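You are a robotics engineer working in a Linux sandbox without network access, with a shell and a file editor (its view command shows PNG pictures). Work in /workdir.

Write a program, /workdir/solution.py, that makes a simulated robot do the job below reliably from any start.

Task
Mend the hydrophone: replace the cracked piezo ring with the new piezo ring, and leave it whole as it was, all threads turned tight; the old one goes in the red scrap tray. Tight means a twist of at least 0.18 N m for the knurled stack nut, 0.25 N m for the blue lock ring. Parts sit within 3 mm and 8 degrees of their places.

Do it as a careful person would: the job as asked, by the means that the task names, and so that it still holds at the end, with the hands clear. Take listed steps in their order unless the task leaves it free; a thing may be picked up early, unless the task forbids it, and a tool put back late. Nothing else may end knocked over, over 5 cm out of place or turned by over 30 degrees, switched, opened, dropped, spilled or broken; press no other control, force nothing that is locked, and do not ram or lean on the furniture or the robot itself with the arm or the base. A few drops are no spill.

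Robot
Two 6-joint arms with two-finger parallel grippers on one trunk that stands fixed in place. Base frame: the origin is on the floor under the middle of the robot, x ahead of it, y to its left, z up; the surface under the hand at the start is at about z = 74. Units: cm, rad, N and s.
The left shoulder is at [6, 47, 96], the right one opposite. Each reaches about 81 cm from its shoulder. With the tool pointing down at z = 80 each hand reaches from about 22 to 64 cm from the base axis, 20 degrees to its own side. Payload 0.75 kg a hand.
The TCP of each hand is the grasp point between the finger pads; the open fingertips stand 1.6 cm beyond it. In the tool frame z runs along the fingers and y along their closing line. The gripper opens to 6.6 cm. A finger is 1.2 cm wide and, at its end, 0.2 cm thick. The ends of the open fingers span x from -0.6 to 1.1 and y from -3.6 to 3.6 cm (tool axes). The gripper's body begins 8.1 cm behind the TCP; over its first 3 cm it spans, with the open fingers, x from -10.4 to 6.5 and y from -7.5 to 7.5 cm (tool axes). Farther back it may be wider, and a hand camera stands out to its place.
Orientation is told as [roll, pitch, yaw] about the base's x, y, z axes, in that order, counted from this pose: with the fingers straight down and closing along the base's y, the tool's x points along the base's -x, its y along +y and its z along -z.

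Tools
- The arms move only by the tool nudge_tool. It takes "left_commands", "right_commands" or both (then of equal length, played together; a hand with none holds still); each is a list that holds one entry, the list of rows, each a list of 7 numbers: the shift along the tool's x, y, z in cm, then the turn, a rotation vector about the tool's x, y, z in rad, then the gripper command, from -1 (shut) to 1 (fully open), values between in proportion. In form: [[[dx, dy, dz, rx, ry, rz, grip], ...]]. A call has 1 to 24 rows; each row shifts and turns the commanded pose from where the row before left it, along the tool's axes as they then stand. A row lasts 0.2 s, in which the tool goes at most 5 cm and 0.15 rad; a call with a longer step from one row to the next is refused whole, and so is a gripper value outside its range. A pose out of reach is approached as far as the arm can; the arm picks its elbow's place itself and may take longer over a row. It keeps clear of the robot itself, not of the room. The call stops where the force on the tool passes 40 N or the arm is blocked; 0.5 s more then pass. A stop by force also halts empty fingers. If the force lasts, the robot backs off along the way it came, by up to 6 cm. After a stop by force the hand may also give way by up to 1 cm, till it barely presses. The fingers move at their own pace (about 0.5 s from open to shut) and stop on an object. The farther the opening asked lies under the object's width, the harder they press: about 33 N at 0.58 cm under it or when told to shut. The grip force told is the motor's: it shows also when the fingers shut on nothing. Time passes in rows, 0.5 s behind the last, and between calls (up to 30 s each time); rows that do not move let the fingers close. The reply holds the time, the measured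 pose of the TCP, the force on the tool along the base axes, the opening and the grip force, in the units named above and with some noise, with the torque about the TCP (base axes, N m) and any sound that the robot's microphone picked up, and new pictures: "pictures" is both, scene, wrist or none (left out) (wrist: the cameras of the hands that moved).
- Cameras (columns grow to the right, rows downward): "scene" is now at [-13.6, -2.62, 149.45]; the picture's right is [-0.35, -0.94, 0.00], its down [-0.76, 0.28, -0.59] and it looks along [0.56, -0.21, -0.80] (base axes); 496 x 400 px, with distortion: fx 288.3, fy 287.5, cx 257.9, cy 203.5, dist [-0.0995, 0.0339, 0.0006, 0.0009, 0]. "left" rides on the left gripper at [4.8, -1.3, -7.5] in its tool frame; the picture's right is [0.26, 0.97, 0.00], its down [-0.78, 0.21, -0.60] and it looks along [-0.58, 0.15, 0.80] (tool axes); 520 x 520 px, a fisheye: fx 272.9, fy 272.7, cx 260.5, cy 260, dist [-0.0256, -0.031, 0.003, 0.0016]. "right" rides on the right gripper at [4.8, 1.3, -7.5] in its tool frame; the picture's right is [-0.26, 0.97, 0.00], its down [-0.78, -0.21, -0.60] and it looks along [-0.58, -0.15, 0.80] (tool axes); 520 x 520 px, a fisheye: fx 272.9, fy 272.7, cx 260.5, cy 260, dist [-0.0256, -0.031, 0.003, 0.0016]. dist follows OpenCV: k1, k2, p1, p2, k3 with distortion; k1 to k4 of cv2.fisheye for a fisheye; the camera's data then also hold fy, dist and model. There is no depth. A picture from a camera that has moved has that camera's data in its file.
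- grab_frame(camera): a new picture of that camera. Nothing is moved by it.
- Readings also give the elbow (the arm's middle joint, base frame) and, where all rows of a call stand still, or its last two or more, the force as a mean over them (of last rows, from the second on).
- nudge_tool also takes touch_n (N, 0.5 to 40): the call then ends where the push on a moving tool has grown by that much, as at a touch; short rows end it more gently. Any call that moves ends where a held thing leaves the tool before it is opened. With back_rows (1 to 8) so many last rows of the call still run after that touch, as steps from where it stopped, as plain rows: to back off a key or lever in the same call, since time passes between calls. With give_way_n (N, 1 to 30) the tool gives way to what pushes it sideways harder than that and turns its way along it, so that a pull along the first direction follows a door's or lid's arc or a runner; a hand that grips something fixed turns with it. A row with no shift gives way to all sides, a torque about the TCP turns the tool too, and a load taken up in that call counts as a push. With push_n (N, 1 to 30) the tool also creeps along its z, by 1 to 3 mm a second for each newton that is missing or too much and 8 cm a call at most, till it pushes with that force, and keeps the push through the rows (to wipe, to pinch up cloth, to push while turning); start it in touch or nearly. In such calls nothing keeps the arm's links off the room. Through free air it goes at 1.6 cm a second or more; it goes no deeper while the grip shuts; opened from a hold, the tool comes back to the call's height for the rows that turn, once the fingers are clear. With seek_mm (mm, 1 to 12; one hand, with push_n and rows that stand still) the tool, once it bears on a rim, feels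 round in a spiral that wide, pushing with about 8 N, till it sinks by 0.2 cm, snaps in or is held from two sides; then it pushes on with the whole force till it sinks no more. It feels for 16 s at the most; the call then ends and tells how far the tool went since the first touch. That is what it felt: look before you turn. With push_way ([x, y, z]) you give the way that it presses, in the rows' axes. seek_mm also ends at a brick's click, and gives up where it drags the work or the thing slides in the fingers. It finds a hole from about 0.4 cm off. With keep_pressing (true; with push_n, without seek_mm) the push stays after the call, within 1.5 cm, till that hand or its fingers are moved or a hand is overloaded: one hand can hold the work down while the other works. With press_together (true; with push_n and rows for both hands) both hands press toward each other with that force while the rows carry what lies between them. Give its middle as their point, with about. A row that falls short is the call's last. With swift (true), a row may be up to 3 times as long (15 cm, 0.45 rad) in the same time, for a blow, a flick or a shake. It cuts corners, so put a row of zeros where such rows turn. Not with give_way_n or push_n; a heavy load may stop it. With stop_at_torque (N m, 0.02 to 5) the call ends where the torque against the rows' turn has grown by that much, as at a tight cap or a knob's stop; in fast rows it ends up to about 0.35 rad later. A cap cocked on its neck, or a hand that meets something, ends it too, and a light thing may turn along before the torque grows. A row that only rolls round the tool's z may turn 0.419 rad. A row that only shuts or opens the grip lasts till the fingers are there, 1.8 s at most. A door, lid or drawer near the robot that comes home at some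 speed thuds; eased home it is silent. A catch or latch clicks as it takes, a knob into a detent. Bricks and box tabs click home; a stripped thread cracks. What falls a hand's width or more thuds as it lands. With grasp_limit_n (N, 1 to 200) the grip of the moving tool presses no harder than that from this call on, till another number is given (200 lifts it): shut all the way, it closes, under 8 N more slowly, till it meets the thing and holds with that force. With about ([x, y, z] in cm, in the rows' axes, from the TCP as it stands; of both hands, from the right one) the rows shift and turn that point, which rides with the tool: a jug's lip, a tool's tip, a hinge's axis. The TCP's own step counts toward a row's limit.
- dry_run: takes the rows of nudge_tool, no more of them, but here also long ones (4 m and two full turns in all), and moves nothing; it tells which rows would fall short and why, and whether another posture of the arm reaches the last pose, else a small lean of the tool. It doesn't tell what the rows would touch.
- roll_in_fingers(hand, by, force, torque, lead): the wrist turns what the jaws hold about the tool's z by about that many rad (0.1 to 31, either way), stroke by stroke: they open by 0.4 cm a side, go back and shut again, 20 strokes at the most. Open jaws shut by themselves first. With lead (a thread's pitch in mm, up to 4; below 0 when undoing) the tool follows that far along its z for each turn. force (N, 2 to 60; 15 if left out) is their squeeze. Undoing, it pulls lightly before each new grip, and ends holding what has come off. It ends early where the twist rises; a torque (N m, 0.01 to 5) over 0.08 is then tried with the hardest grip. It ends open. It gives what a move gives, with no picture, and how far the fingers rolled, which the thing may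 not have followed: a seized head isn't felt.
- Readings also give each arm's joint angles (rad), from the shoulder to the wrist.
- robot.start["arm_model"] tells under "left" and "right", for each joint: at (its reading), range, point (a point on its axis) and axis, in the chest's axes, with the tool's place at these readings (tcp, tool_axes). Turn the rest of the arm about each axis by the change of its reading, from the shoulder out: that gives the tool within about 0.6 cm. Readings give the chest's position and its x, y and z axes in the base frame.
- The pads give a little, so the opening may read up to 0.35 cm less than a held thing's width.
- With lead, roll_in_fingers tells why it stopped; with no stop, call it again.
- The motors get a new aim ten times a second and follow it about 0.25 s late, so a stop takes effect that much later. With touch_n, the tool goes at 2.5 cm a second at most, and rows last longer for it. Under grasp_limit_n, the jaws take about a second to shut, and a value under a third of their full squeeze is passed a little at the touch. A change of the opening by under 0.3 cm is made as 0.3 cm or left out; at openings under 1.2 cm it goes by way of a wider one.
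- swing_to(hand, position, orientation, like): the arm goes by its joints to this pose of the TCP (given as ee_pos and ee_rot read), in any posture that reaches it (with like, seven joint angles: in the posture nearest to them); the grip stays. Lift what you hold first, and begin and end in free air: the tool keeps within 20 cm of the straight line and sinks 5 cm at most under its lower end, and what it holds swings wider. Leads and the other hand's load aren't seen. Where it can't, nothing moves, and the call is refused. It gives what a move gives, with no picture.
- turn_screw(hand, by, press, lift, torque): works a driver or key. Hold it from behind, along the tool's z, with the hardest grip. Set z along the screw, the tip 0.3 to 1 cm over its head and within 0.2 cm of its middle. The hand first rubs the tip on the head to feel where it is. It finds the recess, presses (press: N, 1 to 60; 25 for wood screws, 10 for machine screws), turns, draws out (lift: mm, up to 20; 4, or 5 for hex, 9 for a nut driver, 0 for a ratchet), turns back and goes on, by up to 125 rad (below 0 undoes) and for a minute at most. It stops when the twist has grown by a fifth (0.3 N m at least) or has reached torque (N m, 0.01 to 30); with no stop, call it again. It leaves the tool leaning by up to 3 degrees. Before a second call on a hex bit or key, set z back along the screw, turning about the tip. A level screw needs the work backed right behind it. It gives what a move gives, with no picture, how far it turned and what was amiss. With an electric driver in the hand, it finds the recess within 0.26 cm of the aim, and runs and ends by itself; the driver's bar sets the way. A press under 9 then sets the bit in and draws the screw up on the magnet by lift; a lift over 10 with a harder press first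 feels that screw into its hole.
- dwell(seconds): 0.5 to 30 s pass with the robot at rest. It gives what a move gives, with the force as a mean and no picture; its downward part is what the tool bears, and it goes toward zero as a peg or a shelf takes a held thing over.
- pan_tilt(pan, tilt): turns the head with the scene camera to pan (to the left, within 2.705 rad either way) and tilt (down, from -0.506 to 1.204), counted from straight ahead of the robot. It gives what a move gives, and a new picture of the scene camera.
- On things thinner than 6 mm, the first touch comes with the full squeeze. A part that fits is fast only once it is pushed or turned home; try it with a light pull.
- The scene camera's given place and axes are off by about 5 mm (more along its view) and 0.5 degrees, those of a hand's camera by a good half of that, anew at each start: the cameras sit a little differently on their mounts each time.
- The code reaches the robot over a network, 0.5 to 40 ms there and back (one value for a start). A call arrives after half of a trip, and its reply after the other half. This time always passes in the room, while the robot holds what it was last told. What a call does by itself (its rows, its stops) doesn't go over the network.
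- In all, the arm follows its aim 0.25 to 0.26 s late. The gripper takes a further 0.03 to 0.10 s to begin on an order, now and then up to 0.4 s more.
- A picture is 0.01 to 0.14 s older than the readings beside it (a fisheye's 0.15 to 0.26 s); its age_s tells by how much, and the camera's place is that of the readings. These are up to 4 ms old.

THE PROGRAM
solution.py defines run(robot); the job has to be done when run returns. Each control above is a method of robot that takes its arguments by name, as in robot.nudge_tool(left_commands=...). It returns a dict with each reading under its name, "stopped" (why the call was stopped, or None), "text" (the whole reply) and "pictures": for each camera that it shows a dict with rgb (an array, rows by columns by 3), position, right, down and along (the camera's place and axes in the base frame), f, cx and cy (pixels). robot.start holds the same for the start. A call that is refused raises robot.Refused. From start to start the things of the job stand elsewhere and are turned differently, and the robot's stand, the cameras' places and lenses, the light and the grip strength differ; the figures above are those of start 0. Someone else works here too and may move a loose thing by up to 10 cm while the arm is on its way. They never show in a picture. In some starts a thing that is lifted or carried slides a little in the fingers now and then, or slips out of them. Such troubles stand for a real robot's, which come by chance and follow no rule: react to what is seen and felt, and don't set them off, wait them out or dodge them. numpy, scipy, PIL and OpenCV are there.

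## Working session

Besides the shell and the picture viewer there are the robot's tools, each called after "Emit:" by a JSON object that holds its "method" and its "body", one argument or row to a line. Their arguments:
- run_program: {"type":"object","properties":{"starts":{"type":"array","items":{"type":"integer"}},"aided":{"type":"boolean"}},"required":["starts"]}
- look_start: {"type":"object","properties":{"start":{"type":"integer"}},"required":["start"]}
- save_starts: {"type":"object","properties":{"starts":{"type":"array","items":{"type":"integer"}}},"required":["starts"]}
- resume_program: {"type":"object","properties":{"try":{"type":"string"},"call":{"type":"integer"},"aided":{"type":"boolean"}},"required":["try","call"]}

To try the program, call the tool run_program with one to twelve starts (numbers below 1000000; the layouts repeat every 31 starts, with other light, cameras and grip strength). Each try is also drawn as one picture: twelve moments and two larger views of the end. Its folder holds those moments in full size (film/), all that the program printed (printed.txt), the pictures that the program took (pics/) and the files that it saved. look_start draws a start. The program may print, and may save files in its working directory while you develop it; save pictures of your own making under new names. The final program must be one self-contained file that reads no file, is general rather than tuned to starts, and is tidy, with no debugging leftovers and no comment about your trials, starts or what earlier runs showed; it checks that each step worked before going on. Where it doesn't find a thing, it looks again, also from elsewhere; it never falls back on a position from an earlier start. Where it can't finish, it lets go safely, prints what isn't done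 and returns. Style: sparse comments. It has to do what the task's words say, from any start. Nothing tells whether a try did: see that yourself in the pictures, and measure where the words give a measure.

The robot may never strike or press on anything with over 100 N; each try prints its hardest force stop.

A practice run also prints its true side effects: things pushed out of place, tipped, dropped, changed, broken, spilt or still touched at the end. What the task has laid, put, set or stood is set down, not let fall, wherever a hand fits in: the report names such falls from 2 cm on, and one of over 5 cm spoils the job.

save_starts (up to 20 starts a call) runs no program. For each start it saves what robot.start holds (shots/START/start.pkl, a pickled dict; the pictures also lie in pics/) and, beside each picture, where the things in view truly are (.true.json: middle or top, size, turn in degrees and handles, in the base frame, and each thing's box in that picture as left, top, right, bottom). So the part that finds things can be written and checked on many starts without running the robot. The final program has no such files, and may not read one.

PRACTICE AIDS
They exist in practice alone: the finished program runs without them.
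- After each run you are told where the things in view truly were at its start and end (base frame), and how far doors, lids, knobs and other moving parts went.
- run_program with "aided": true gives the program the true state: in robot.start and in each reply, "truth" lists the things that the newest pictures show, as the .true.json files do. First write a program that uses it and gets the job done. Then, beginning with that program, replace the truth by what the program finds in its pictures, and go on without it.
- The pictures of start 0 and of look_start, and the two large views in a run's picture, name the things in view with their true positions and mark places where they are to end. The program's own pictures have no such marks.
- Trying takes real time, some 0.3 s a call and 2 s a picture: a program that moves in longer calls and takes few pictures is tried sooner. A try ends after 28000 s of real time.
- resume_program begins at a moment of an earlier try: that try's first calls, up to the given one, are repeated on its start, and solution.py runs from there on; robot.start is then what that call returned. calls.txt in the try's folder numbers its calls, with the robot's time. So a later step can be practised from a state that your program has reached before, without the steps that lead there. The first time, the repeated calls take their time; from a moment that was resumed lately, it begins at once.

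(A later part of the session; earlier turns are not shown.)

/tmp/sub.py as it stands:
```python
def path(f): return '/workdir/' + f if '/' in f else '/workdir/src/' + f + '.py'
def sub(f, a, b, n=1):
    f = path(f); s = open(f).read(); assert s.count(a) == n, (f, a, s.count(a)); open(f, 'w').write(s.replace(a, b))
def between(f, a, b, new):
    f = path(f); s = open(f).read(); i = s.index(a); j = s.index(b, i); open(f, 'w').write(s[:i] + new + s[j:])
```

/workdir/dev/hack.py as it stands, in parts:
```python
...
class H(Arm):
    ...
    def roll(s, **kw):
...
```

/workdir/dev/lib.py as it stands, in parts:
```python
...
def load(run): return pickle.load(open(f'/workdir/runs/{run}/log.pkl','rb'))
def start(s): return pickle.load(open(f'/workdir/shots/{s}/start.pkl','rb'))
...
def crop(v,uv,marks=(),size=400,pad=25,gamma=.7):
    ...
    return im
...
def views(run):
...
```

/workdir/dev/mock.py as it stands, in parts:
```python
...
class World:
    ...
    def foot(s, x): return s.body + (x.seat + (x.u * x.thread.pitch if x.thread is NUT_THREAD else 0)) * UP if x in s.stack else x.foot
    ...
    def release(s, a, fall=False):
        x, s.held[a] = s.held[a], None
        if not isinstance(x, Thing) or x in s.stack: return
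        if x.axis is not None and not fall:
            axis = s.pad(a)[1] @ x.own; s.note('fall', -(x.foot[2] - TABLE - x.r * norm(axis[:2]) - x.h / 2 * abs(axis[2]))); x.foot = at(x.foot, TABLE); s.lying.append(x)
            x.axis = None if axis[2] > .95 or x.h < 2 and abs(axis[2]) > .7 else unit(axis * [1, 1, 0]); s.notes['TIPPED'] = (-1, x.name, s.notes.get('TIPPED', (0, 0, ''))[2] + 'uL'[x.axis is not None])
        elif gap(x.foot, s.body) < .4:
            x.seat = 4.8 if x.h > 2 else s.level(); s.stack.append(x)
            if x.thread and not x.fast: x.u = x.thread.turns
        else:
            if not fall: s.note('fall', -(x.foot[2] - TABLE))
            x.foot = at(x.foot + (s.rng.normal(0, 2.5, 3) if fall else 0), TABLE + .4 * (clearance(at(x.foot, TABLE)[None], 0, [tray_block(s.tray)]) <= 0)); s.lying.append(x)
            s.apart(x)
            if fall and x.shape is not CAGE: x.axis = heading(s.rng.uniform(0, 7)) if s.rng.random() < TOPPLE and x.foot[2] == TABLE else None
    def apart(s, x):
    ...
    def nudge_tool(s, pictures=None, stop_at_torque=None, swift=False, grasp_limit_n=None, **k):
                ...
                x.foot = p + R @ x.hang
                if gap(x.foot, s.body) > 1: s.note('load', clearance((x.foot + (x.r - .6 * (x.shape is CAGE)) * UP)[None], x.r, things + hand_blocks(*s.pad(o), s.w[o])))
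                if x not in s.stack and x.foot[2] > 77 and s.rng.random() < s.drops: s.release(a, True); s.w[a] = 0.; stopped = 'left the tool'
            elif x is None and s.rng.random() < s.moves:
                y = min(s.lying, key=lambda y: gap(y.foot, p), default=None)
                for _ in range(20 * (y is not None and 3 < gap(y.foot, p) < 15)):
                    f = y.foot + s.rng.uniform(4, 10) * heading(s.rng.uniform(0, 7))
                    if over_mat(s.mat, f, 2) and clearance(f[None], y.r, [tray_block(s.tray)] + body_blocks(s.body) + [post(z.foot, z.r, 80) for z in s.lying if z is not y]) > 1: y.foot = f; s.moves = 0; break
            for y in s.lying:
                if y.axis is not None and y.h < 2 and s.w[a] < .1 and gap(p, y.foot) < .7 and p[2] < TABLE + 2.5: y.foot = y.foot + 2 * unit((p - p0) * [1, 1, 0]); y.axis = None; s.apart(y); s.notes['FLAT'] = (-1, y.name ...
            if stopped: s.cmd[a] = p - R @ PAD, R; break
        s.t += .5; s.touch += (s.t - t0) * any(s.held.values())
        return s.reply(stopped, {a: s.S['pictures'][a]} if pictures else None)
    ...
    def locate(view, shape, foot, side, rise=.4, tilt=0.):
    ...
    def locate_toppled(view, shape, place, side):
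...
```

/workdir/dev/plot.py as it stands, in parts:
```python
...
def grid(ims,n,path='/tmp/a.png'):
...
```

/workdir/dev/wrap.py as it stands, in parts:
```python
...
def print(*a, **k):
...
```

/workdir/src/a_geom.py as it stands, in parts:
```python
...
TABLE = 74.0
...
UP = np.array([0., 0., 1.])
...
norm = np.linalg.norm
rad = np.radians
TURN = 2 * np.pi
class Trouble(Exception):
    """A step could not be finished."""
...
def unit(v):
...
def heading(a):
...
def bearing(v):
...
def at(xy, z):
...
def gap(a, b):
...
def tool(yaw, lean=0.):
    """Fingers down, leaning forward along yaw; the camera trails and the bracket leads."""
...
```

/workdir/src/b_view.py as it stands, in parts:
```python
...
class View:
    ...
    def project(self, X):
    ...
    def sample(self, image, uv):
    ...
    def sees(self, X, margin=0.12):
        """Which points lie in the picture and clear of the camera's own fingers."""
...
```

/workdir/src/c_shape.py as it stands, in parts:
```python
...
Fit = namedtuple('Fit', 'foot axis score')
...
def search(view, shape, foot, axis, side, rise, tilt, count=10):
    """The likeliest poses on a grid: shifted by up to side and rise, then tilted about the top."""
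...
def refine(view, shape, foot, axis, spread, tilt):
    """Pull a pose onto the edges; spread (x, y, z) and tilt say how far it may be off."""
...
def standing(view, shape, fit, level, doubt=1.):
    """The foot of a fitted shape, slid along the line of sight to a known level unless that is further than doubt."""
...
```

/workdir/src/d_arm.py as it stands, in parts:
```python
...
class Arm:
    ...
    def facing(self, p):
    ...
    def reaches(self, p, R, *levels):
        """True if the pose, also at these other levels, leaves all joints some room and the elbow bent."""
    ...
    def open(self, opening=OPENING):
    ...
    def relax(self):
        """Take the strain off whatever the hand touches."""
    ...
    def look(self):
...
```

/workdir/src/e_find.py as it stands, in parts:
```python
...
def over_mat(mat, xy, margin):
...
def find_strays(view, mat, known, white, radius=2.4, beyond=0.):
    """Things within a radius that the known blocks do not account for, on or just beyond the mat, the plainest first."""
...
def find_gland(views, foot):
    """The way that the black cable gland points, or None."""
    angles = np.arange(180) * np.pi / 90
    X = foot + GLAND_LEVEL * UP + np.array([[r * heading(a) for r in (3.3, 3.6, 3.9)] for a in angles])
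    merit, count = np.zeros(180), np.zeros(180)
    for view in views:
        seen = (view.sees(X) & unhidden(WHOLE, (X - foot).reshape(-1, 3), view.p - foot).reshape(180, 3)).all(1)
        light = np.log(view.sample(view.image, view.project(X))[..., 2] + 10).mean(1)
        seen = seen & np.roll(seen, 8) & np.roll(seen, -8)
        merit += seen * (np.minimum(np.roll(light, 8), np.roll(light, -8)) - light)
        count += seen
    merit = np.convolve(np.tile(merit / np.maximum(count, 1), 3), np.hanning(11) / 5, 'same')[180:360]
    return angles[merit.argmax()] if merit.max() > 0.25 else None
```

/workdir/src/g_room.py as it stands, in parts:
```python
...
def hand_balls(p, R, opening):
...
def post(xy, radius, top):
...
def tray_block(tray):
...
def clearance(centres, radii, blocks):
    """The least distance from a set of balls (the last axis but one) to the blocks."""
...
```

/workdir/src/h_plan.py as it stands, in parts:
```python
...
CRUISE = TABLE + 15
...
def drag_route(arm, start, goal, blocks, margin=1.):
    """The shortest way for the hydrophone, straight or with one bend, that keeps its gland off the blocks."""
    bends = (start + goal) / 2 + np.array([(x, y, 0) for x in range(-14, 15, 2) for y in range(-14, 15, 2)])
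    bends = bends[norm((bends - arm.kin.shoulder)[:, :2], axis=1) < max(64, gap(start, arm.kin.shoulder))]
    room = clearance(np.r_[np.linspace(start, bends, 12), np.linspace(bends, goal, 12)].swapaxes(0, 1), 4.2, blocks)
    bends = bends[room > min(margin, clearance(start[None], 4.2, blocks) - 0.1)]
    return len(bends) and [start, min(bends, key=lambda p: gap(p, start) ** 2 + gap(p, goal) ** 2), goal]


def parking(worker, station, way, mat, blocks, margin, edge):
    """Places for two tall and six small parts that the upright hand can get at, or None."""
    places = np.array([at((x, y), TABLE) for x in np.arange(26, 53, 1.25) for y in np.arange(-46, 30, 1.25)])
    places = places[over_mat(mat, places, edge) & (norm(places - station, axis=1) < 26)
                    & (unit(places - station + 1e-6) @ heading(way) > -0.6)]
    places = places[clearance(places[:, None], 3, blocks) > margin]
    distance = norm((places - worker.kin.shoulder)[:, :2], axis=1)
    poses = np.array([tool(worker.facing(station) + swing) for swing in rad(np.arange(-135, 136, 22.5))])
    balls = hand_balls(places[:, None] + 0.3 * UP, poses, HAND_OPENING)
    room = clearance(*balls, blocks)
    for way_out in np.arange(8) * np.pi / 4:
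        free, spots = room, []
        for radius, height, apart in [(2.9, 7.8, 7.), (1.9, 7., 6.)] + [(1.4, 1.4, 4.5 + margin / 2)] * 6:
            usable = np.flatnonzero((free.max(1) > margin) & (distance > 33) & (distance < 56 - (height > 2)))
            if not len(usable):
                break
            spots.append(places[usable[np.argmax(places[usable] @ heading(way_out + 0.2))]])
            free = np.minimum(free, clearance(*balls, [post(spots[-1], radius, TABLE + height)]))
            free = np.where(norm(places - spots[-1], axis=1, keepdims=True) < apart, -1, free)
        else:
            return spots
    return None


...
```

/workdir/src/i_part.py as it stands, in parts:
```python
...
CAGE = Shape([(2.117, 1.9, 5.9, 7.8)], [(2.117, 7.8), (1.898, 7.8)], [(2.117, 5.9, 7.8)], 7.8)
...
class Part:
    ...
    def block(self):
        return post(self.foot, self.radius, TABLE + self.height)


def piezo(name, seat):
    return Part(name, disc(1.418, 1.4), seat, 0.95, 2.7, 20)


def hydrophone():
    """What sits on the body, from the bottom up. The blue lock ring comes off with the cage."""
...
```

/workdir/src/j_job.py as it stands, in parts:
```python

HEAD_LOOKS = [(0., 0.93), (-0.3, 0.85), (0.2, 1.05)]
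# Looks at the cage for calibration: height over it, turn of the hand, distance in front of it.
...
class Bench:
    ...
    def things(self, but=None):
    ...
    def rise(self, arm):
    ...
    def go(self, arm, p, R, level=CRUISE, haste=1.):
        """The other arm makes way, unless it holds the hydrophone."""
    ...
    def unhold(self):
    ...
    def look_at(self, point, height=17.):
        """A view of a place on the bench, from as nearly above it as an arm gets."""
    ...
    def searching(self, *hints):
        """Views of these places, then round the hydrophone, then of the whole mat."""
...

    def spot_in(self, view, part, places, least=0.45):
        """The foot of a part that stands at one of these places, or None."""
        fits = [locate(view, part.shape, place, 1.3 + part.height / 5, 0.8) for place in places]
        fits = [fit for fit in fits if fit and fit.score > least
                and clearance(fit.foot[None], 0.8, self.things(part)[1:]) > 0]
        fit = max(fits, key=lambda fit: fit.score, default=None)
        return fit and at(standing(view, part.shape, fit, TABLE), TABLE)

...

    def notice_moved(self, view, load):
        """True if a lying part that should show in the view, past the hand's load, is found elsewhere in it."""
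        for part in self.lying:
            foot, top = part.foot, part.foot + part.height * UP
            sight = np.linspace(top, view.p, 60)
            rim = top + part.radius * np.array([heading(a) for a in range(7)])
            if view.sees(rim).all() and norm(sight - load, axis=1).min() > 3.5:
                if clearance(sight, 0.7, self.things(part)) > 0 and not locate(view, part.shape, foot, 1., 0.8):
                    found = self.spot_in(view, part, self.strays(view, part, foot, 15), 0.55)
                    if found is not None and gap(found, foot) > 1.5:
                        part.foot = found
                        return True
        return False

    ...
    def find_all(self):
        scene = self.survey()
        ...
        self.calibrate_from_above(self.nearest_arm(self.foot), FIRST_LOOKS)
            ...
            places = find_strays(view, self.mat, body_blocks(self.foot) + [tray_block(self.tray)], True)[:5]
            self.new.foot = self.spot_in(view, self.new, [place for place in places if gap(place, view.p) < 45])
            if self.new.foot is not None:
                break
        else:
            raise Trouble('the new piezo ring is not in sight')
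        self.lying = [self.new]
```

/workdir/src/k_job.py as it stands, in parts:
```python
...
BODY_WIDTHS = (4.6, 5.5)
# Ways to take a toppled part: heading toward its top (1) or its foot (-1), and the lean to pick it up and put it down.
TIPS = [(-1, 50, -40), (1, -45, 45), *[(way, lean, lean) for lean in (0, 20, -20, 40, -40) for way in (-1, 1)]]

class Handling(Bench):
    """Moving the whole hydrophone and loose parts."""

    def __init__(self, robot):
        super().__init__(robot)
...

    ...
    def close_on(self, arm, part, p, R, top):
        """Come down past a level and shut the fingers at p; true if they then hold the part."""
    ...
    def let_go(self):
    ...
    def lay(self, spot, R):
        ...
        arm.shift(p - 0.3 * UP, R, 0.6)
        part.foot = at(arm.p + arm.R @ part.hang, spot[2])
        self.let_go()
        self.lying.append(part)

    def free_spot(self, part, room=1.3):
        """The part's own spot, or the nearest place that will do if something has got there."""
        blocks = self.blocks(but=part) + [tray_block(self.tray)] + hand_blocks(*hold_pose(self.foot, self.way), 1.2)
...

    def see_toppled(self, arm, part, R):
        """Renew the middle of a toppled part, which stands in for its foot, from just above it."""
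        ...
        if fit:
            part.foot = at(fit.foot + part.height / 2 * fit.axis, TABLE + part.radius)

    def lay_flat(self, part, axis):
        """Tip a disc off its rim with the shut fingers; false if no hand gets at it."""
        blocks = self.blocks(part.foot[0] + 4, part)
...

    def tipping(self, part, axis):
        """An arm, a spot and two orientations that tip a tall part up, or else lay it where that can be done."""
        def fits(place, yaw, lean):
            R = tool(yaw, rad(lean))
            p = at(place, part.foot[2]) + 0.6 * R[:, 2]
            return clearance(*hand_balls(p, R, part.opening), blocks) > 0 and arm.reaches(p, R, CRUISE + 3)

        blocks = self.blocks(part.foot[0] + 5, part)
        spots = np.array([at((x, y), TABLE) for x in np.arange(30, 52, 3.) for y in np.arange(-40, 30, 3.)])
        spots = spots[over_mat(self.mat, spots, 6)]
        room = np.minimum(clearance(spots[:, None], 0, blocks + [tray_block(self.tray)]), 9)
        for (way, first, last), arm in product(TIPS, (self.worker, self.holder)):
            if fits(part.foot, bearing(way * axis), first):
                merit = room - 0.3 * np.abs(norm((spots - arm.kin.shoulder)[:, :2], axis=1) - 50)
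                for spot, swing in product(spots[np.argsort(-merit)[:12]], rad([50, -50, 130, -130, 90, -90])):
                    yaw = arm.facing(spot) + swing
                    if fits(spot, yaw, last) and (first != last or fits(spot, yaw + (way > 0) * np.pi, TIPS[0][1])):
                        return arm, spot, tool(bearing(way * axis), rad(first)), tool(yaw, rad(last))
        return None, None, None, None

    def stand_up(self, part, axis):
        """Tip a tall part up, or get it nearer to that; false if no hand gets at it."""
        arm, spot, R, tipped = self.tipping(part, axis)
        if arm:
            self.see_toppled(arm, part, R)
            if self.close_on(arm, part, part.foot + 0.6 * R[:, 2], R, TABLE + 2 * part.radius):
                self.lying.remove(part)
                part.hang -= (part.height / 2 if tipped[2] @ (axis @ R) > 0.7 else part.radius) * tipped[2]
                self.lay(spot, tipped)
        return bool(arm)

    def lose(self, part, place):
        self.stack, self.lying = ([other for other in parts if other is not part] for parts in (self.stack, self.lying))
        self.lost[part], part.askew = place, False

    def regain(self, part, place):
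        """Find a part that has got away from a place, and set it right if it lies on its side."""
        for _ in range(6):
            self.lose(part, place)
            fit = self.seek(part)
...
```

```bash
cd /workdir; cp -r src old/src_0930; cat > /tmp/e.py <<'E'
exec(open('/tmp/sub.py').read())
sub('e_find', """        light = np.log(view.sample(view.image, view.project(X))[..., 2] + 10).mean(1)
""", """        colour = np.log(view.sample(view.image, view.project(X)) + 10).mean(1)
        light = colour.max(1) + 2 * np.ptp(colour, axis=1)  # a shadow may be as dark, but keeps its hue
""")
sub('e_find', "merit.max() > 0.25 else None", "merit.max() > 0.3 else None")
between('h_plan', '    """The shortest way for the hydrophone', '\n\n\ndef parking', '''    """A short and roomy way for the hydrophone, straight or with one bend, that keeps its gland off the blocks."""
    bends = (start + goal) / 2 + np.array([(x, y, 0) for x in range(-14, 15, 2) for y in range(-14, 15, 2)])
    bends = bends[norm((bends - arm.kin.shoulder)[:, :2], axis=1) < max(64, gap(start, arm.kin.shoulder))]
    room = clearance(np.r_[np.linspace(start, bends, 12), np.linspace(bends, goal, 12)].swapaxes(0, 1), 4.2, blocks)
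    cost = np.hypot(norm(bends - start, axis=1), norm(bends - goal, axis=1)) - 4 * np.minimum(room, 2.5)
    clear = room > min(margin, clearance(start[None], 4.2, blocks) - 0.1)
    return clear.any() and [start, bends[clear][cost[clear].argmin()], goal]''')
between('j_job', '    def spot_in(', '    def notice_moved', '''    def fits_at(self, view, part, places, toppled=False):
        """The fits of a part at these places that leave room for all else, the best first."""
        side, fits = 1.3 + part.height / 5, []
        for place in places:
            fit = locate(view, part.shape, place, side, 0.8)
            fits.append(fit and Fit(at(standing(view, part.shape, fit, TABLE), TABLE), UP, fit.score))
            if toppled and part.shape is not CAGE:
                fits.append(locate_toppled(view, part.shape, place, side))
        fits = [fit for fit in fits if fit and fit.score > 0.45
                and clearance(part.middle(fit)[None], 0.8, self.things(part)[1:]) > 0]
        return sorted(fits, key=lambda fit: -fit.score)

    def strays(self, view, part, beyond=0.):
        """Places in a view where a part may have got to."""
        return find_strays(view, self.mat, self.things(part), part is self.new, 2.4 if part.height < 2 else 5., beyond)

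    def seek(self, part):
        """The fit of a part that has got away. One half hidden by the hydrophone has to do with a doubtful fit."""
        close, doubtful = [self.foot + (3.2 + part.radius) * heading(a) for a in np.arange(10) * TURN / 10], []
        for view in self.searching(self.lost[part]):
            beside = [place for place in self.strays(view, part, 8.) if not over_mat(self.mat, place, 0)]
            places = self.strays(view, part)[:8] + sorted(beside, key=partial(gap, self.lost[part]))[:3]
            for fit in self.fits_at(view, part, places + close * (gap(view.p, self.foot) < 15), True)[:3]:
                if fit.axis[2] > 0.7 and over_mat(self.mat, fit.foot, 0):
                    doubtful.append(fit)
                if fit.score < SURE or norm(fit.foot - view.p) > 32:
                    closer = self.look_at(part.middle(fit), 15.)
                    fit = closer and next(iter(self.fits_at(closer, part, [part.middle(fit)], True)), None)
                if fit and fit.score > SURE:
                    return fit
        if not doubtful:
            raise Trouble(f'the {part.name} is not in sight')
        return max(doubtful, key=lambda fit: fit.score)

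''')
sub('j_job', """                    found = self.spot_in(view, part, self.strays(view, part, foot, 15), 0.55)
                    if found is not None and gap(found, foot) > 1.5:
                        part.foot = found
                        return True
""", """                    fits = self.fits_at(view, part, [p for p in self.strays(view, part) if gap(p, foot) < 15][:8])
                    if fits and fits[0].score > 0.6 and gap(fits[0].foot, foot) > 1.5:
                        part.foot = fits[0].foot
                        return True
""")
sub('j_job', """            self.new.foot = self.spot_in(view, self.new, [place for place in places if gap(place, view.p) < 45])
            if self.new.foot is not None:
                break
        else:
            raise Trouble('the new piezo ring is not in sight')
        self.lying = [self.new]
""", """            fits = self.fits_at(view, self.new, [place for place in places if gap(place, view.p) < 45])
            if fits:
                self.new.foot, self.lying = fits[0].foot, [self.new]
                return
        raise Trouble('the new piezo ring is not in sight')
""")
sub('j_job', "HEAD_LOOKS = ", "SURE = 0.65  # the score from which a fit is trusted without more ado\nHEAD_LOOKS = ")
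sub('i_part', """        return post(self.foot, self.radius, TABLE + self.height)
""", """        return post(self.foot, self.radius, TABLE + self.height)

    def middle(self, fit):
        \"\"\"The place on the bench under the middle of a fit.\"\"\"
        return at(fit.foot + self.height / 2 * fit.axis, TABLE)
""")
sub('k_job', """        part.foot = at(arm.p + arm.R @ part.hang, spot[2])
        self.let_go()
        self.lying.append(part)
""", """        part.foot = at(arm.p + arm.R @ part.hang, spot[2])
        arm.relax()
        self.let_go()
        self.lying.append(part)
        self.rise(arm)
""")
between('k_job', '    def see_toppled', '    def lose(', '''    def tipping(self, part, axis):
        """An arm, a spot and two orientations that set a toppled part right, or lay it where that can be done."""
        def fits(place, yaw, lean):
            R = tool(yaw, rad(lean))
            p = at(place, TABLE + part.radius) + 0.6 * R[:, 2]
            return clearance(*hand_balls(p, R, part.opening), blocks) > 0 and arm.reaches(p, R, CRUISE + 3)

        blocks = self.blocks(part.foot[0] + 5, part)
        spots = np.array([at((x, y), TABLE) for x in np.arange(30, 52, 3.) for y in np.arange(-40, 30, 3.)])
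        spots = spots[over_mat(self.mat, spots, 6)]
        room = np.minimum(clearance(spots[:, None], 0, blocks + [tray_block(self.tray)]), 9)
        for (way, first, last), arm in product(CAP_TIPS if part.height > 2 else DISC_TIPS, (self.worker, self.holder)):
            if fits(part.foot, bearing(way * axis), first):
                merit = room - 0.3 * np.abs(norm((spots - arm.kin.shoulder)[:, :2], axis=1) - 50)
                for spot, swing in product(spots[np.argsort(-merit)[:12]], rad([50, -50, 130, -130, 90, -90])):
                    yaw = arm.facing(spot) + swing
                    if fits(spot, yaw, last) and (first != last or fits(spot, yaw + (way > 0) * np.pi, CAP_TIPS[0][1])):
                        return arm, spot, tool(bearing(way * axis), rad(first)), tool(yaw, rad(last))
        return None, None, None, None

    def set_right(self, part, axis):
        """Take a toppled part across its middle and tip it; false if no hand gets at it."""
        arm, spot, R, tipped = self.tipping(part, axis)
        if not arm:
            return False
        arm.opening = part.opening
        self.go(arm, part.foot + (2 * part.radius + 3) * UP, R)
        fit = locate_toppled(arm.look(), part.shape, part.foot, 1.8)
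        if fit:
            part.foot = part.middle(fit)
            if self.close_on(arm, part, part.foot + part.radius * UP + 0.6 * R[:, 2], R, TABLE + 2 * part.radius):
                self.lying.remove(part)
                axis = tipped @ (axis @ R)
                lowest = part.radius * norm(axis[:2]) + part.height / 2 * abs(axis[2])
                part.hang += part.radius * R[2] - lowest * tipped[2]
                self.lay(spot, tipped)
        return True

''')
sub('k_job', """            part.foot = at(fit.foot + part.height / 2 * fit.axis, TABLE + part.radius)
            self.unhold()
            if not (self.stand_up if part.height > 2 else self.lay_flat)(part, unit(fit.axis * [1, 1, 0])):
""", """            part.foot = part.middle(fit)
            self.unhold()
            if not self.set_right(part, unit(fit.axis * [1, 1, 0])):
""")
between('k_job', '# Ways to take a toppled', '\n\n\nclass Handling', '''# Ways to take a toppled part: heading toward its top (1) or its foot (-1), and the leans to pick it up and put it down.
CAP_TIPS = [(-1, 50, -40), (1, -45, 45), *[(way, lean, lean) for lean in (0, 20, -20, 40, -40) for way in (-1, 1)]]
DISC_TIPS = [(way, *leans) for leans in ((15, -35), (0, 45), (-20, 30), (30, -20), (45, -5)) for way in (-1, 1)]''')
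sub('dev/mock.py', """            for y in s.lying:
                if y.axis is not None and y.h < 2 and s.w[a] < .1 and gap(p, y.foot) < .7 and p[2] < TABLE + 2.5: y.foot = y.foot + 2 * unit((p - p0) * [1, 1, 0]); y.axis = None; s.apart(y); s.notes['FLAT'] = (-1, y.name)
""", "")
sub('dev/mock.py', "x.h < 2 and abs(axis[2]) > .7", "x.h < 2 and abs(axis[2]) > .6")
E
python /tmp/e.py; cat dev/mm.sh; grep -n "spot_in\|inspect\|TIPS\|stand_up\|lay_flat\|see_toppled" src/*.py dev/wrap.py dev/g4.py | cut -c1-140; dev/mm.sh 0 20 | cut -c1-250
```

```text
#!/bin/bash
# mm.sh from to [drops] [moves]
cd /workdir/dev; export OMP_NUM_THREADS=1 OPENBLAS_NUM_THREADS=1
(timeout 560 python mock.py "range($1,$2,2)" $3 $4 > /tmp/m1.txt & timeout 560 python mock.py "range($1+1,$2,2)" $3 $4 > /tmp/m2.txt; wait); cat /tmp/m1.txt /tmp/m2.txt | cut -c1-${W:-330}
src/k_job.py:6:CAP_TIPS = [(-1, 50, -40), (1, -45, 45), *[(way, lean, lean) for lean in (0, 20, -20, 40, -40) for way in (-1, 1)]]
src/k_job.py:7:DISC_TIPS = [(way, *leans) for leans in ((15, -35), (0, 45), (-20, 30), (30, -20), (45, -5)) for way in (-1, 1)]
src/k_job.py:284:        for (way, first, last), arm in product(CAP_TIPS if part.height > 2 else DISC_TIPS, (self.worker, self.holder)):
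src/k_job.py:289:                    if fits(spot, yaw, last) and (first != last or fits(spot, yaw + (way > 0) * np.pi, CAP_TIPS[0][1])):
0 OK  t=780 n=493 cpu 22 back 0.0 {}
2 OK  t=770 n=488 cpu 17 back 0.0 {}
4 OK  t=774 n=489 cpu 13 back 0.0 {}
6 OK  t=801 n=503 cpu 14 back 0.0 {}
8 OK  t=784 n=491 cpu 10 back 0.0 {}
10 OK  t=768 n=491 cpu 11 back 0.0 {}
12 OK  t=736 n=469 cpu 12 back 0.0 {'room': (-0.07, 65, '')}
14 OK  t=745 n=468 cpu 10 back 0.0 {}
16 OK  t=809 n=499 cpu 18 back 0.0 {}
18 OK  t=786 n=495 cpu 11 back 0.0 {}
1 OK  t=697 n=431 cpu 13 back 0.0 {}
3 OK  t=678 n=428 cpu 10 back 0.0 {'room': (-2.45, 74, 'carry>pick>grasp>close_on>settle')}
5 OK  t=722 n=450 cpu 11 back 0.0 {}
7 OK  t=692 n=431 cpu 9 back 0.0 {}
9 OK  t=697 n=437 cpu 11 back 0.0 {'load': (-0.02, 307, '')}
11 OK  t=665 n=419 cpu 8 back 0.0 {'room': (-1.45, 389, 'clear_away>scrap>carry>lay>shift'), 'hands': (-0.51, 314, 'put_on>tighten>stroke>settle')}
13 OK  t=642 n=405 cpu 8 back 0.0 {}
15 OK  t=655 n=420 cpu 9 back 0.1 {}
17 OK  t=681 n=425 cpu 9 back 0.0 {}
19 OK  t=718 n=443 cpu 9 back 0.0 {}
```

```bash
cd /workdir; TOPPLE=0.6 dev/mm.sh 205 235 0.005 0.02 | cut -c1-260
```

```text
205 OK  t=683 n=429 cpu 13 back 1.4 {'room': (-0.91, 75, 'carry>pick>grasp>close_on>settle')}
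207 BAD t=216 n=136 cpu 4 back 9.0 {} TA: the right hand lost its load at [ 48.5 -25.3  93.5]. Stopped: can't multiply sequence by non-int of type 'numpy.bool'.
209 BAD t=134 n=92 cpu 4 back 20.6 {} Stopped: can't multiply sequence by non-int of type 'numpy.bool'.
211 BAD t=122 n=84 cpu 4 back 4.1 {} Stopped: can't multiply sequence by non-int of type 'numpy.bool'.
213 BAD t=548 n=355 cpu 13 back 10.4 {} TA: the right hand lost its load at [45.  -9.  85.8]. TA: the right hand lost its load at [44.8 -9.2 85.1]. TA: the right hand lost its load at [44.9 -9.2 85.1]. TA: the right hand lost its load at [44.2 -9.1 86.1]. Stop
215 BAD t=558 n=336 cpu 12 back 15.4 {'parts': (-3.41, 261, 'fetch>pick>grasp>close_on>settle'), 'load': (-2.04, 197, 'park>lay>bring>go>go')} TA: the right hand lost its load at [36.  -4.  89.5]. Stopped: can't multiply sequence by non-int of type 'numpy.bool
217 OK  t=739 n=466 cpu 29 back 0.0 {} TA: the right hand lost its load at [38.1 -4.1 84.6].
219 BAD t=118 n=82 cpu 3 back 3.9 {} Stopped: can't multiply sequence by non-int of type 'numpy.bool'.
221 BAD t=628 n=386 cpu 13 back 8.8 {'parts': (-1.67, 384, 'withdraw>unhold>open'), 'load': (-0.1, 341, '')} TA: the right hand lost its load at [ 32.7 -15.2  85.1]. TA: the right hand lost its load at [ 33.  -15.   93.4]. TA: the right hand lost its load at [
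223 BAD t=219 n=140 cpu 5 back 7.6 {} TA: the right hand lost its load at [ 42.  -15.   85.6]. TA: the right hand lost its load at [ 48.5 -21.   92.5]. Stopped: can't multiply sequence by non-int of type 'numpy.bool'.
225 BAD t=328 n=199 cpu 7 back 8.3 {'room': (-1.83, 76, 'carry>pick>grasp>close_on>settle')} TA: the right hand lost its load at [39.  -4.  83.8]. TA: the right hand lost its load at [ 43.5 -27.3  88.9]. Stopped: can't multiply sequence by non-int of type 'num
227 BAD t=298 n=179 cpu 8 back 5.5 {} TA: the right hand lost its load at [ 34.8 -27.3  88.8]. Stopped: can't multiply sequence by non-int of type 'numpy.bool'.
229 BAD t=112 n=79 cpu 5 back 20.1 {} Stopped: can't multiply sequence by non-int of type 'numpy.bool'.
231 BAD t=114 n=82 cpu 5 back 12.8 {} Stopped: can't multiply sequence by non-int of type 'numpy.bool'.
233 BAD t=343 n=204 cpu 7 back 11.6 {'room': (-1.4, 74, 'carry>pick>grasp>close_on>settle')} TA: the right hand lost its load at [ 41.  -12.   85.7]. TA: the right hand lost its load at [ 40.2 -23.8  88.8]. Stopped: can't multiply sequence by non-int of type '
206 BAD t=94 n=69 cpu 15 back 19.9 {} Stopped: can't multiply sequence by non-int of type 'numpy.bool'.
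208 BAD t=682 n=419 cpu 12 back 6.5 {} TA: the right hand lost its load at [45.  -9.  82.8]. TA: the right hand lost its load at [45.  -9.  82.7]. TA: the right hand lost its load at [41.4 -9.5 91.8]. Stopped: can't multiply sequence by non-int of type 'numpy.
210 BAD t=538 n=350 cpu 9 back 0.9 {} TA: the left hand lost its load at [45.   9.  84.6]. TA: the left hand lost its load at [41.7  8.5 88.9]. Stopped: can't multiply sequence by non-int of type 'numpy.bool'.
212 BAD t=379 n=236 cpu 8 back 12.3 {} TA: the right hand lost its load at [ 40.  -13.   86.3]. TA: the right hand lost its load at [ 33.5 -28.5  83.7]. Stopped: can't multiply sequence by non-int of type 'numpy.bool'.
214 BAD t=117 n=82 cpu 3 back 3.5 {} Stopped: can't multiply sequence by non-int of type 'numpy.bool'.
216 BAD t=326 n=200 cpu 9 back 16.7 {} TA: the right hand lost its load at [ 41.  -13.2  88.8]. Stopped: can't multiply sequence by non-int of type 'numpy.bool'.
218 BAD t=96 n=72 cpu 8 back 0.1 {} Stopped: can't multiply sequence by non-int of type 'numpy.bool'.
220 BAD t=514 n=326 cpu 9 back 10.0 {} TA: the right hand lost its load at [45.  -9.  82.3]. Stopped: can't multiply sequence by non-int of type 'numpy.bool'.
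222 BAD t=374 n=234 cpu 8 back 1.9 {} TA: the left hand lost its load at [33.5 15.3 78.5]. Stopped: can't multiply sequence by non-int of type 'numpy.bool'.
224 BAD t=354 n=221 cpu 7 back 8.3 {} TA: the right hand lost its load at [ 41.2 -16.1  88.9]. Stopped: can't multiply sequence by non-int of type 'numpy.bool'.
226 BAD t=348 n=212 cpu 10 back 5.4 {'room': (-0.54, 78, 'carry>pick>grasp>close_on>settle')} TA: the left hand lost its load at [42.  10.3 88.9]. Stopped: can't multiply sequence by non-int of type 'numpy.bool'.
228 BAD t=296 n=177 cpu 8 back 2.0 {} TA: the right hand lost its load at [ 31.  -18.5  88.8]. Stopped: can't multiply sequence by non-int of type 'numpy.bool'.
230 BAD t=139 n=94 cpu 6 back 8.0 {'room': (-0.14, 77, '')} Stopped: can't multiply sequence by non-int of type 'numpy.bool'.
232 BAD t=615 n=385 cpu 11 back 1.0 {'parts': (-0.99, 382, 'withdraw>unhold>relax')} TA: the right hand lost its load at [ 43.  -11.   81.3]. TA: the right hand lost its load at [41.6 -7.6 91.8]. Stopped: can't multiply sequence by non-int of type 'numpy.bool'
234 BAD t=384 n=238 cpu 7 back 14.8 {} TA: the right hand lost its load at [ 38.5 -23.5  81.1]. Stopped: can't multiply sequence by non-int of type 'numpy.bool'.
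```

```bash
cd /workdir; cat > /tmp/e.py <<'E'
exec(open('/tmp/sub.py').read())
sub('j_job', """            for fit in self.fits_at(view, part, places + close * (gap(view.p, self.foot) < 15), True)[:3]:
""", """            places += close if gap(view.p, self.foot) < 15 else []
            for fit in self.fits_at(view, part, places, toppled=True)[:3]:
""")
sub('j_job', "[part.middle(fit)], True)), None)", "[part.middle(fit)], toppled=True)), None)")
E
python /tmp/e.py; TOPPLE=0.6 dev/mm.sh 205 235 0.005 0.02 | sed 's/TA: the [a-z]* hand lost its load at \[[^]]*\]\./D/g' | cut -c1-300
```

```text
205 OK  t=683 n=429 cpu 14 back 1.4 {'room': (-0.91, 75, 'carry>pick>grasp>close_on>settle')}
207 BAD t=898 n=566 cpu 14 back 0.0 {'parts': (0.04, 150, ''), 'load': (0.02, 139, ''), 'TIPPED': (-1, 'black cap', 'LLu')} D D D TA: the right hand lost its load at
209 OK  t=772 n=479 cpu 12 back 0.0 {'hands': (-0.5, 369, 'put_on>tighten>stroke>settle')} D D
211 OK  t=776 n=482 cpu 10 back 0.0 {'TIPPED': (-1, 'green insulator', 'u')} D D
213 OK  t=928 n=598 cpu 14 back 0.1 {'drag': (0.02, 359, ''), 'TIPPED': (-1, 'stack nut', 'u')} D D D D
215 OK  t=729 n=456 cpu 11 back 0.1 {'parts': (-3.41, 261, 'fetch>pick>grasp>close_on>settle'), 'load': (-2.04, 197, 'park>lay>bring>go>go')} D
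217 OK  t=739 n=466 cpu 23 back 0.0 {} D
219 OK  t=840 n=540 cpu 10 back 0.0 {'load': (-1.0, 411, 'carry>pick>grasp>close_on>grip'), 'hands': (0.49, 410, '')} D D D TA: the right hand lost its load at [38.4 -6
221 OK  t=809 n=515 cpu 12 back 0.0 {'load': (-1.04, 384, 'carry>pick>grasp>close_on>grip')} D D D
223 OK  t=680 n=431 cpu 9 back 0.0 {} D D
225 OK  t=885 n=566 cpu 13 back 0.0 {'room': (-1.83, 76, 'carry>pick>grasp>close_on>settle'), 'load': (0.02, 294, ''), 'TIPPED': (-1, 'stack nut', 'u')} D D D TA: the r
227 OK  t=699 n=445 cpu 12 back 0.0 {} D D
229 OK  t=966 n=613 cpu 18 back 0.1 {'TIPPED': (-1, 'black cap', 'Lu')} D D D D TA: the left hand lost its load at [42.   7.  
231 OK  t=940 n=609 cpu 18 back 0.1 {'load': (-0.03, 574, ''), 'TIPPED': (-1, 'stack nut', 'uu')} D D D D TA: the left hand lo
233 OK  t=854 n=543 cpu 16 back 0.0 {'room': (-1.4, 74, 'carry>pick>grasp>close_on>settle'), 'hands': (0.22, 356, ''), 'TIPPED': (-1, 'new piezo ring', 'uu')} D D D TA:
206 OK  t=881 n=570 cpu 26 back 0.0 {'room': (-0.36, 550, 'scrap>carry>lay>let_go>open'), 'hands': (-0.49, 473, 'put_on>tighten>stroke>settle')} D D D TA: the right hand lost
208 OK  t=970 n=630 cpu 16 back 0.0 {'parts': (-0.57, 598, 'carry>pick>grasp>close_on>grip'), 'load': (-0.34, 598, 'carry>pick>grasp>close_on>grip')} D D D TA: the right hand
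210 OK  t=886 n=575 cpu 12 back 0.9 {'TIPPED': (-1, 'green insulator', 'u')} D D D
212 OK  t=1043 n=681 cpu 14 back 0.0 {'room': (-0.92, 653, 'scrap>carry>lay>let_go>open'), 'TIPPED': (-1, 'black cap', 'Lu')} D D D TA: the right hand lost its load at 
214 OK  t=1108 n=708 cpu 16 back 0.0 {'parts': (-0.44, 362, 'recover>regain>set_right>lay>shift'), 'load': (0.02, 360, ''), 'TIPPED': (-1, 'brass electrode', 'uuu')} D D TA: the right hand lost its load at [ 42.3 -24.8  88.
216 OK  t=850 n=542 cpu 13 back 0.0 {'TIPPED': (-1, 'green insulator', 'u')} D D
218 OK  t=778 n=501 cpu 13 back 0.1 {} D
220 OK  t=874 n=554 cpu 17 back 0.0 {} D D
222 OK  t=882 n=563 cpu 12 back 1.8 {'TIPPED': (-1, 'brass electrode', 'u')} D D
224 OK  t=804 n=515 cpu 10 back 0.0 {'TIPPED': (-1, 'upper piezo ring', 'u')} D
226 OK  t=975 n=631 cpu 15 back 0.1 {'room': (-0.54, 78, 'carry>pick>grasp>close_on>settle'), 'drag': (0.02, 216, ''), 'TIPPED': (-1, 'green insulator', 'u')} D D D
228 OK  t=817 n=522 cpu 13 back 2.0 {'TIPPED': (-1, 'green insulator', 'u')} D D
230 OK  t=855 n=542 cpu 14 back 0.0 {'room': (-0.14, 77, ''), 'load': (0.07, 422, '')} D
232 OK  t=1038 n=687 cpu 14 back 1.0 {'parts': (-0.99, 380, 'regain>seek>searching>unhold>relax'), 'TIPPED': (-1, 'black cap', 'Lu')} D D D TA: the right hand lost its 
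234 OK  t=996 n=641 cpu 12 back 0.0 {'TIPPED': (-1, 'lower piezo ring', 'u')} D D D D TA: the right hand lost its load 
```

```bash
cd /workdir/dev; cat t1.py; TOPPLE=0.6 python t1.py 207 0.005 0.02 2>&1 | cut -c1-1200 | tail -20
```

```text
from mock import *
for s in eval(sys.argv[1]):
    W = one(s, *map(float, sys.argv[2:]))
    print('   body', W.body, 'gland %.0f' % np.degrees(W.gland), 'tray', W.tray, 'mat', W.mat, [(x.name, x.foot[:2].round(1)) for x in W.lying])
Traceback (most recent call last):
  File "/workdir/dev/t1.py", line 2, in <module>
    for s in eval(sys.argv[1]):
             ~~~~^^^^^^^^^^^^^
TypeError: 'int' object is not iterable
```

```bash
cd /workdir/dev; TOPPLE=0.6 python t1.py "[207]" 0.005 0.02 2>&1 | cut -c1-1200 | tail -20
```

```text
207 BAD t=898 n=566 cpu 10 back 0.0 {'parts': (0.04, 150, ''), 'load': (0.02, 139, ''), 'TIPPED': (-1, 'black cap', 'LLu')} TA: the right hand lost its load at [ 48.5 -25.3  93.5]. TA: the right hand lost its load at [ 44.9 -33.2  91.5]. TA: the right hand lost its load at [ 35.8 -21.   83.7]. TA: the right hand lost its load at [ 39.9 -14.8  95. ]. TA: the right hand lost its load at [36.  -6.  90.2].
   body [ 37.228 -14.95   74.   ] gland -44 tray Tray(middle=array([46.219,  4.567, 74.   ]), angle=-0.3587186254554906) mat Mat(front=np.float64(30.25), right=np.float64(-40.5), left=np.float64(14.25)) [('new piezo ring', array([46.2,  4.6]))]
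```

```bash
cd /workdir; cat > /tmp/b.py <<'E'
exec(open('/workdir/dev/lib.py').read())
H={p.name:p for p in hydrophone()}
K={'stack nut':'stack nut','green insulator':'green insulator','brass electrode':'brass electrode','piezo ring':'upper piezo ring','cracked piezo ring':'upper piezo ring'}
rows=[]
for run in sorted(map(os.path.dirname,glob.glob('/workdir/runs/0[34][01789]*/views.pkl'))):
    run=os.path.basename(run)
    if run<'037': continue
    V,F=pickle.load(open(f'/workdir/runs/{run}/views.pkl','rb'))
    for d in V:
        v=object.__new__(View); v.__dict__.update(d); v.image=None
        p,R,w=v.hand
        if w<3.5: continue
        for n,t in d['truth'].items():
            c=np.array(t['centre'])
            if n in K and c[2]<75 and (t['tilt']<10 or t['tilt']>170) and norm(c-v.p)<32 and v.sees(c+1.5*np.array([heading(a) for a in range(7)])).all():
                if v.image is None: v.image=cv2.GaussianBlur(v.rgb.astype(np.float32),(0,0),.7)
                sh=H[K[n]].shape
                if hash((run,v.n,n))%3: continue
                poses=search(v,sh,at(c,74),UP,1.3,.4,0,3)
                fs=[refine(v,sh,*q,[.5,.5,.3],.02) for q in poses]
                f=max(fs,key=lambda f:f.score,default=None)
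                if f and f.score>.6:
                    uv=v.project(f.foot+sh.top/2*UP); o=np.clip(uv.astype(int)-50,0,419)
                    e=dict(d); e['rgb']=v.rgb[o[1]:o[1]+100,o[0]:o[0]+100].copy(); e['c']=v.c-o; e['hand']=None
                    rows.append((run,v.n,n,e,tuple(f)))
pickle.dump(rows,open('/tmp/discs.pkl','wb')); print(len(rows))
E
time python /tmp/b.py; cat > /tmp/c.py <<'E'
exec(open('/workdir/dev/lib.py').read())
R=pickle.load(open('/tmp/discs.pkl','rb')); rng=np.random.default_rng(0); ims=[]
def mk(d):
    v=object.__new__(View); v.__dict__.update(d); v.image=cv2.GaussianBlur(v.rgb.astype(np.float32),(0,0),.7); return v
if __name__=='__main__':
  for n in ('stack nut','green insulator','brass electrode','piezo ring','cracked piezo ring'):
    r=[x for x in R if x[2]==n]; print(n,len(r))
    for i in rng.choice(len(r),14,replace=False):
        v=mk(r[i][3]); f=Fit(*r[i][4]); ims.append(crop(v,v.project(f.foot+.5*UP+2*np.array([heading(a) for a in range(7)])),[],96,0,1))
  grid(ims,14)
E
python /tmp/c.py
```

```text
537
stack nut 0
real	0m37.947s
user	0m34.958s
sys	0m2.304s
Traceback (most recent call last):
  File "/tmp/c.py", line 8, in <module>
    for i in rng.choice(len(r),14,replace=False):
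             ~~~~~~~~~~^^^^^^^^^^^^^^^^^^^^^^^^^
  File "numpy/random/_generator.pyx", line 864, in numpy.random._generator.Generator.choice
ValueError: a must be a positive integer unless no samples are taken
```

View /tmp/a.png

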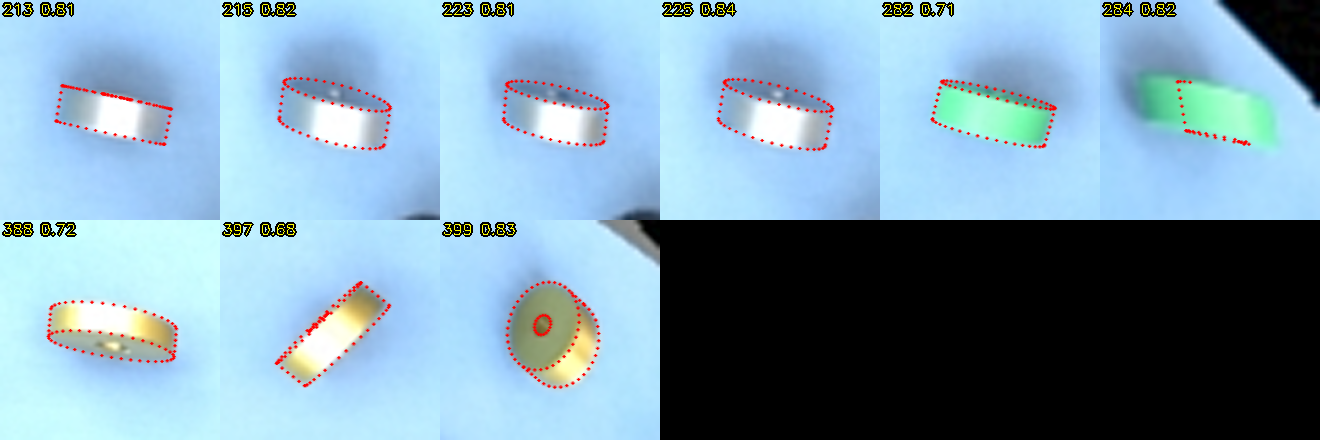

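```bash
cd /workdir; python - <<'E'
import pickle
V,F=pickle.load(open('/workdir/runs/041_start8/views.pkl','rb'))
print({n for d in V for n in d['truth']})
E
sed -i "s/K={'stack nut':/K={'knurled stack nut':/; s/hash((run,v.n,n))%3/v.n%2/" /tmp/b.py; sed -i "s/('stack nut','green/('knurled stack nut','green/" /tmp/c.py; python /tmp/b.py; python /tmp/c.py
```

```text
{'microphone foot', 'brass electrode', 'yellow jack plug', 'white jack plug', 'pink piezo washer', 'cracked piezo ring', 'purple weight', 'hydrophone body', 'green insulator', 'black weight', 'yellow guard cage', 'brass weight', 'blue lock ring', 'red scrap tray', 'blue jack plug', 'hydrophone leaflet', 'black hydrophone cap', 'red jack plug', 'green jack plug', 'piezo ring', 'knurled stack nut', 'piezo ring*'}
825
knurled stack nut 164
green insulator 96
brass electrode 53
piezo ring 378
cracked piezo ring 134
```

View /tmp/a.png

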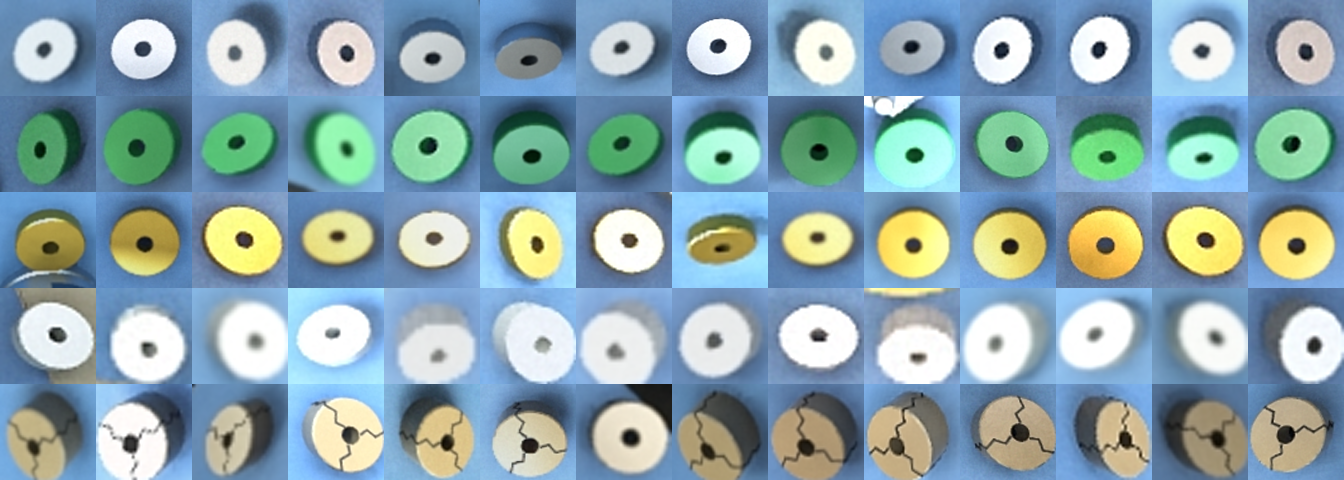

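```bash
cd /workdir; cat > /tmp/d.py <<'E'
__name__='x'
exec(open('/tmp/c.py').read())
H={p.name:p for p in hydrophone()}
K={'knurled stack nut':'stack nut','green insulator':'green insulator','brass electrode':'brass electrode','piezo ring':'upper piezo ring','cracked piezo ring':'upper piezo ring'}
def feat(v,top):
    X=top+np.array([[r*heading(a) for a in np.arange(72)*TURN/72] for r in (.6,.75,.9,1.05)])
    c=np.log(v.sample(v.image,v.project(X))+10); r,g,b=np.median(c,(0,1))
    l=c.mean(-1); dip=np.minimum(np.roll(l,4,1),np.roll(l,-4,1))-l
    return r-g,b-g,np.median(dip.max(1)),norm(top-v.p)
out={}
for n in K:
    r=[x for x in R if x[2]==n]; sh=H[K[n]].shape
    F=np.array([feat(mk(x[3]),x[4][0]+sh.top*x[4][1]) for x in r]); out[n]=F
    print(n,len(r))
    for j,nm in enumerate(('r-g','b-g','dip')): print('   ',nm,np.percentile(F[:,j],[0,1,5,25,50,75,95,99,100]).round(2))
    near=F[:,3]<20; print('    near dip',near.sum(),np.percentile(F[near,2],[0,1,5,25,50,75,95,99,100]).round(2))
E
python /tmp/d.py
```

```text
knurled stack nut 164
    r-g [-0.11 -0.1  -0.07 -0.04 -0.02 -0.    0.02  0.05  0.05]
    b-g [-0.09 -0.07 -0.02  0.    0.    0.03  0.09  0.1   0.11]
    dip [0.   0.   0.   0.   0.01 0.01 0.02 0.02 0.06]
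    near dip 37 [0.   0.   0.   0.01 0.01 0.01 0.02 0.05 0.06]
green insulator 96
    r-g [-1.04 -1.02 -0.86 -0.76 -0.62 -0.48 -0.28 -0.02 -0.02]
    b-g [-0.6  -0.58 -0.55 -0.45 -0.36 -0.24 -0.05  0.03  0.03]
    dip [0.   0.   0.   0.01 0.01 0.01 0.02 0.03 0.05]
    near dip 46 [0.   0.   0.   0.01 0.01 0.02 0.02 0.04 0.05]
brass electrode 53
    r-g [-0.02 -0.02 -0.    0.    0.02  0.11  0.18  0.21  0.23]
    b-g [-0.87 -0.86 -0.83 -0.72 -0.54 -0.35 -0.01 -0.   -0.  ]
    dip [0.   0.   0.   0.01 0.01 0.01 0.03 0.06 0.06]
    near dip 26 [0.   0.   0.   0.01 0.01 0.02 0.05 0.06 0.06]
piezo ring 378
    r-g [-0.08 -0.05 -0.04 -0.02 -0.    0.    0.01  0.01  0.04]
    b-g [-0.07 -0.07 -0.02 -0.    0.    0.    0.02  0.03  0.05]
    dip [0.   0.   0.   0.   0.01 0.01 0.01 0.01 0.09]
    near dip 57 [0.   0.   0.   0.   0.01 0.01 0.01 0.02 0.02]
cracked piezo ring 134
    r-g [-0.01 -0.01 -0.    0.03  0.07  0.09  0.13  0.17  0.19]
    b-g [-0.33 -0.29 -0.27 -0.22 -0.18 -0.12 -0.02 -0.    0.  ]
    dip [0.01 0.01 0.01 0.22 0.33 0.47 0.62 0.69 0.7 ]
    near dip 73 [0.01 0.01 0.24 0.36 0.46 0.56 0.65 0.7  0.7 ]
```

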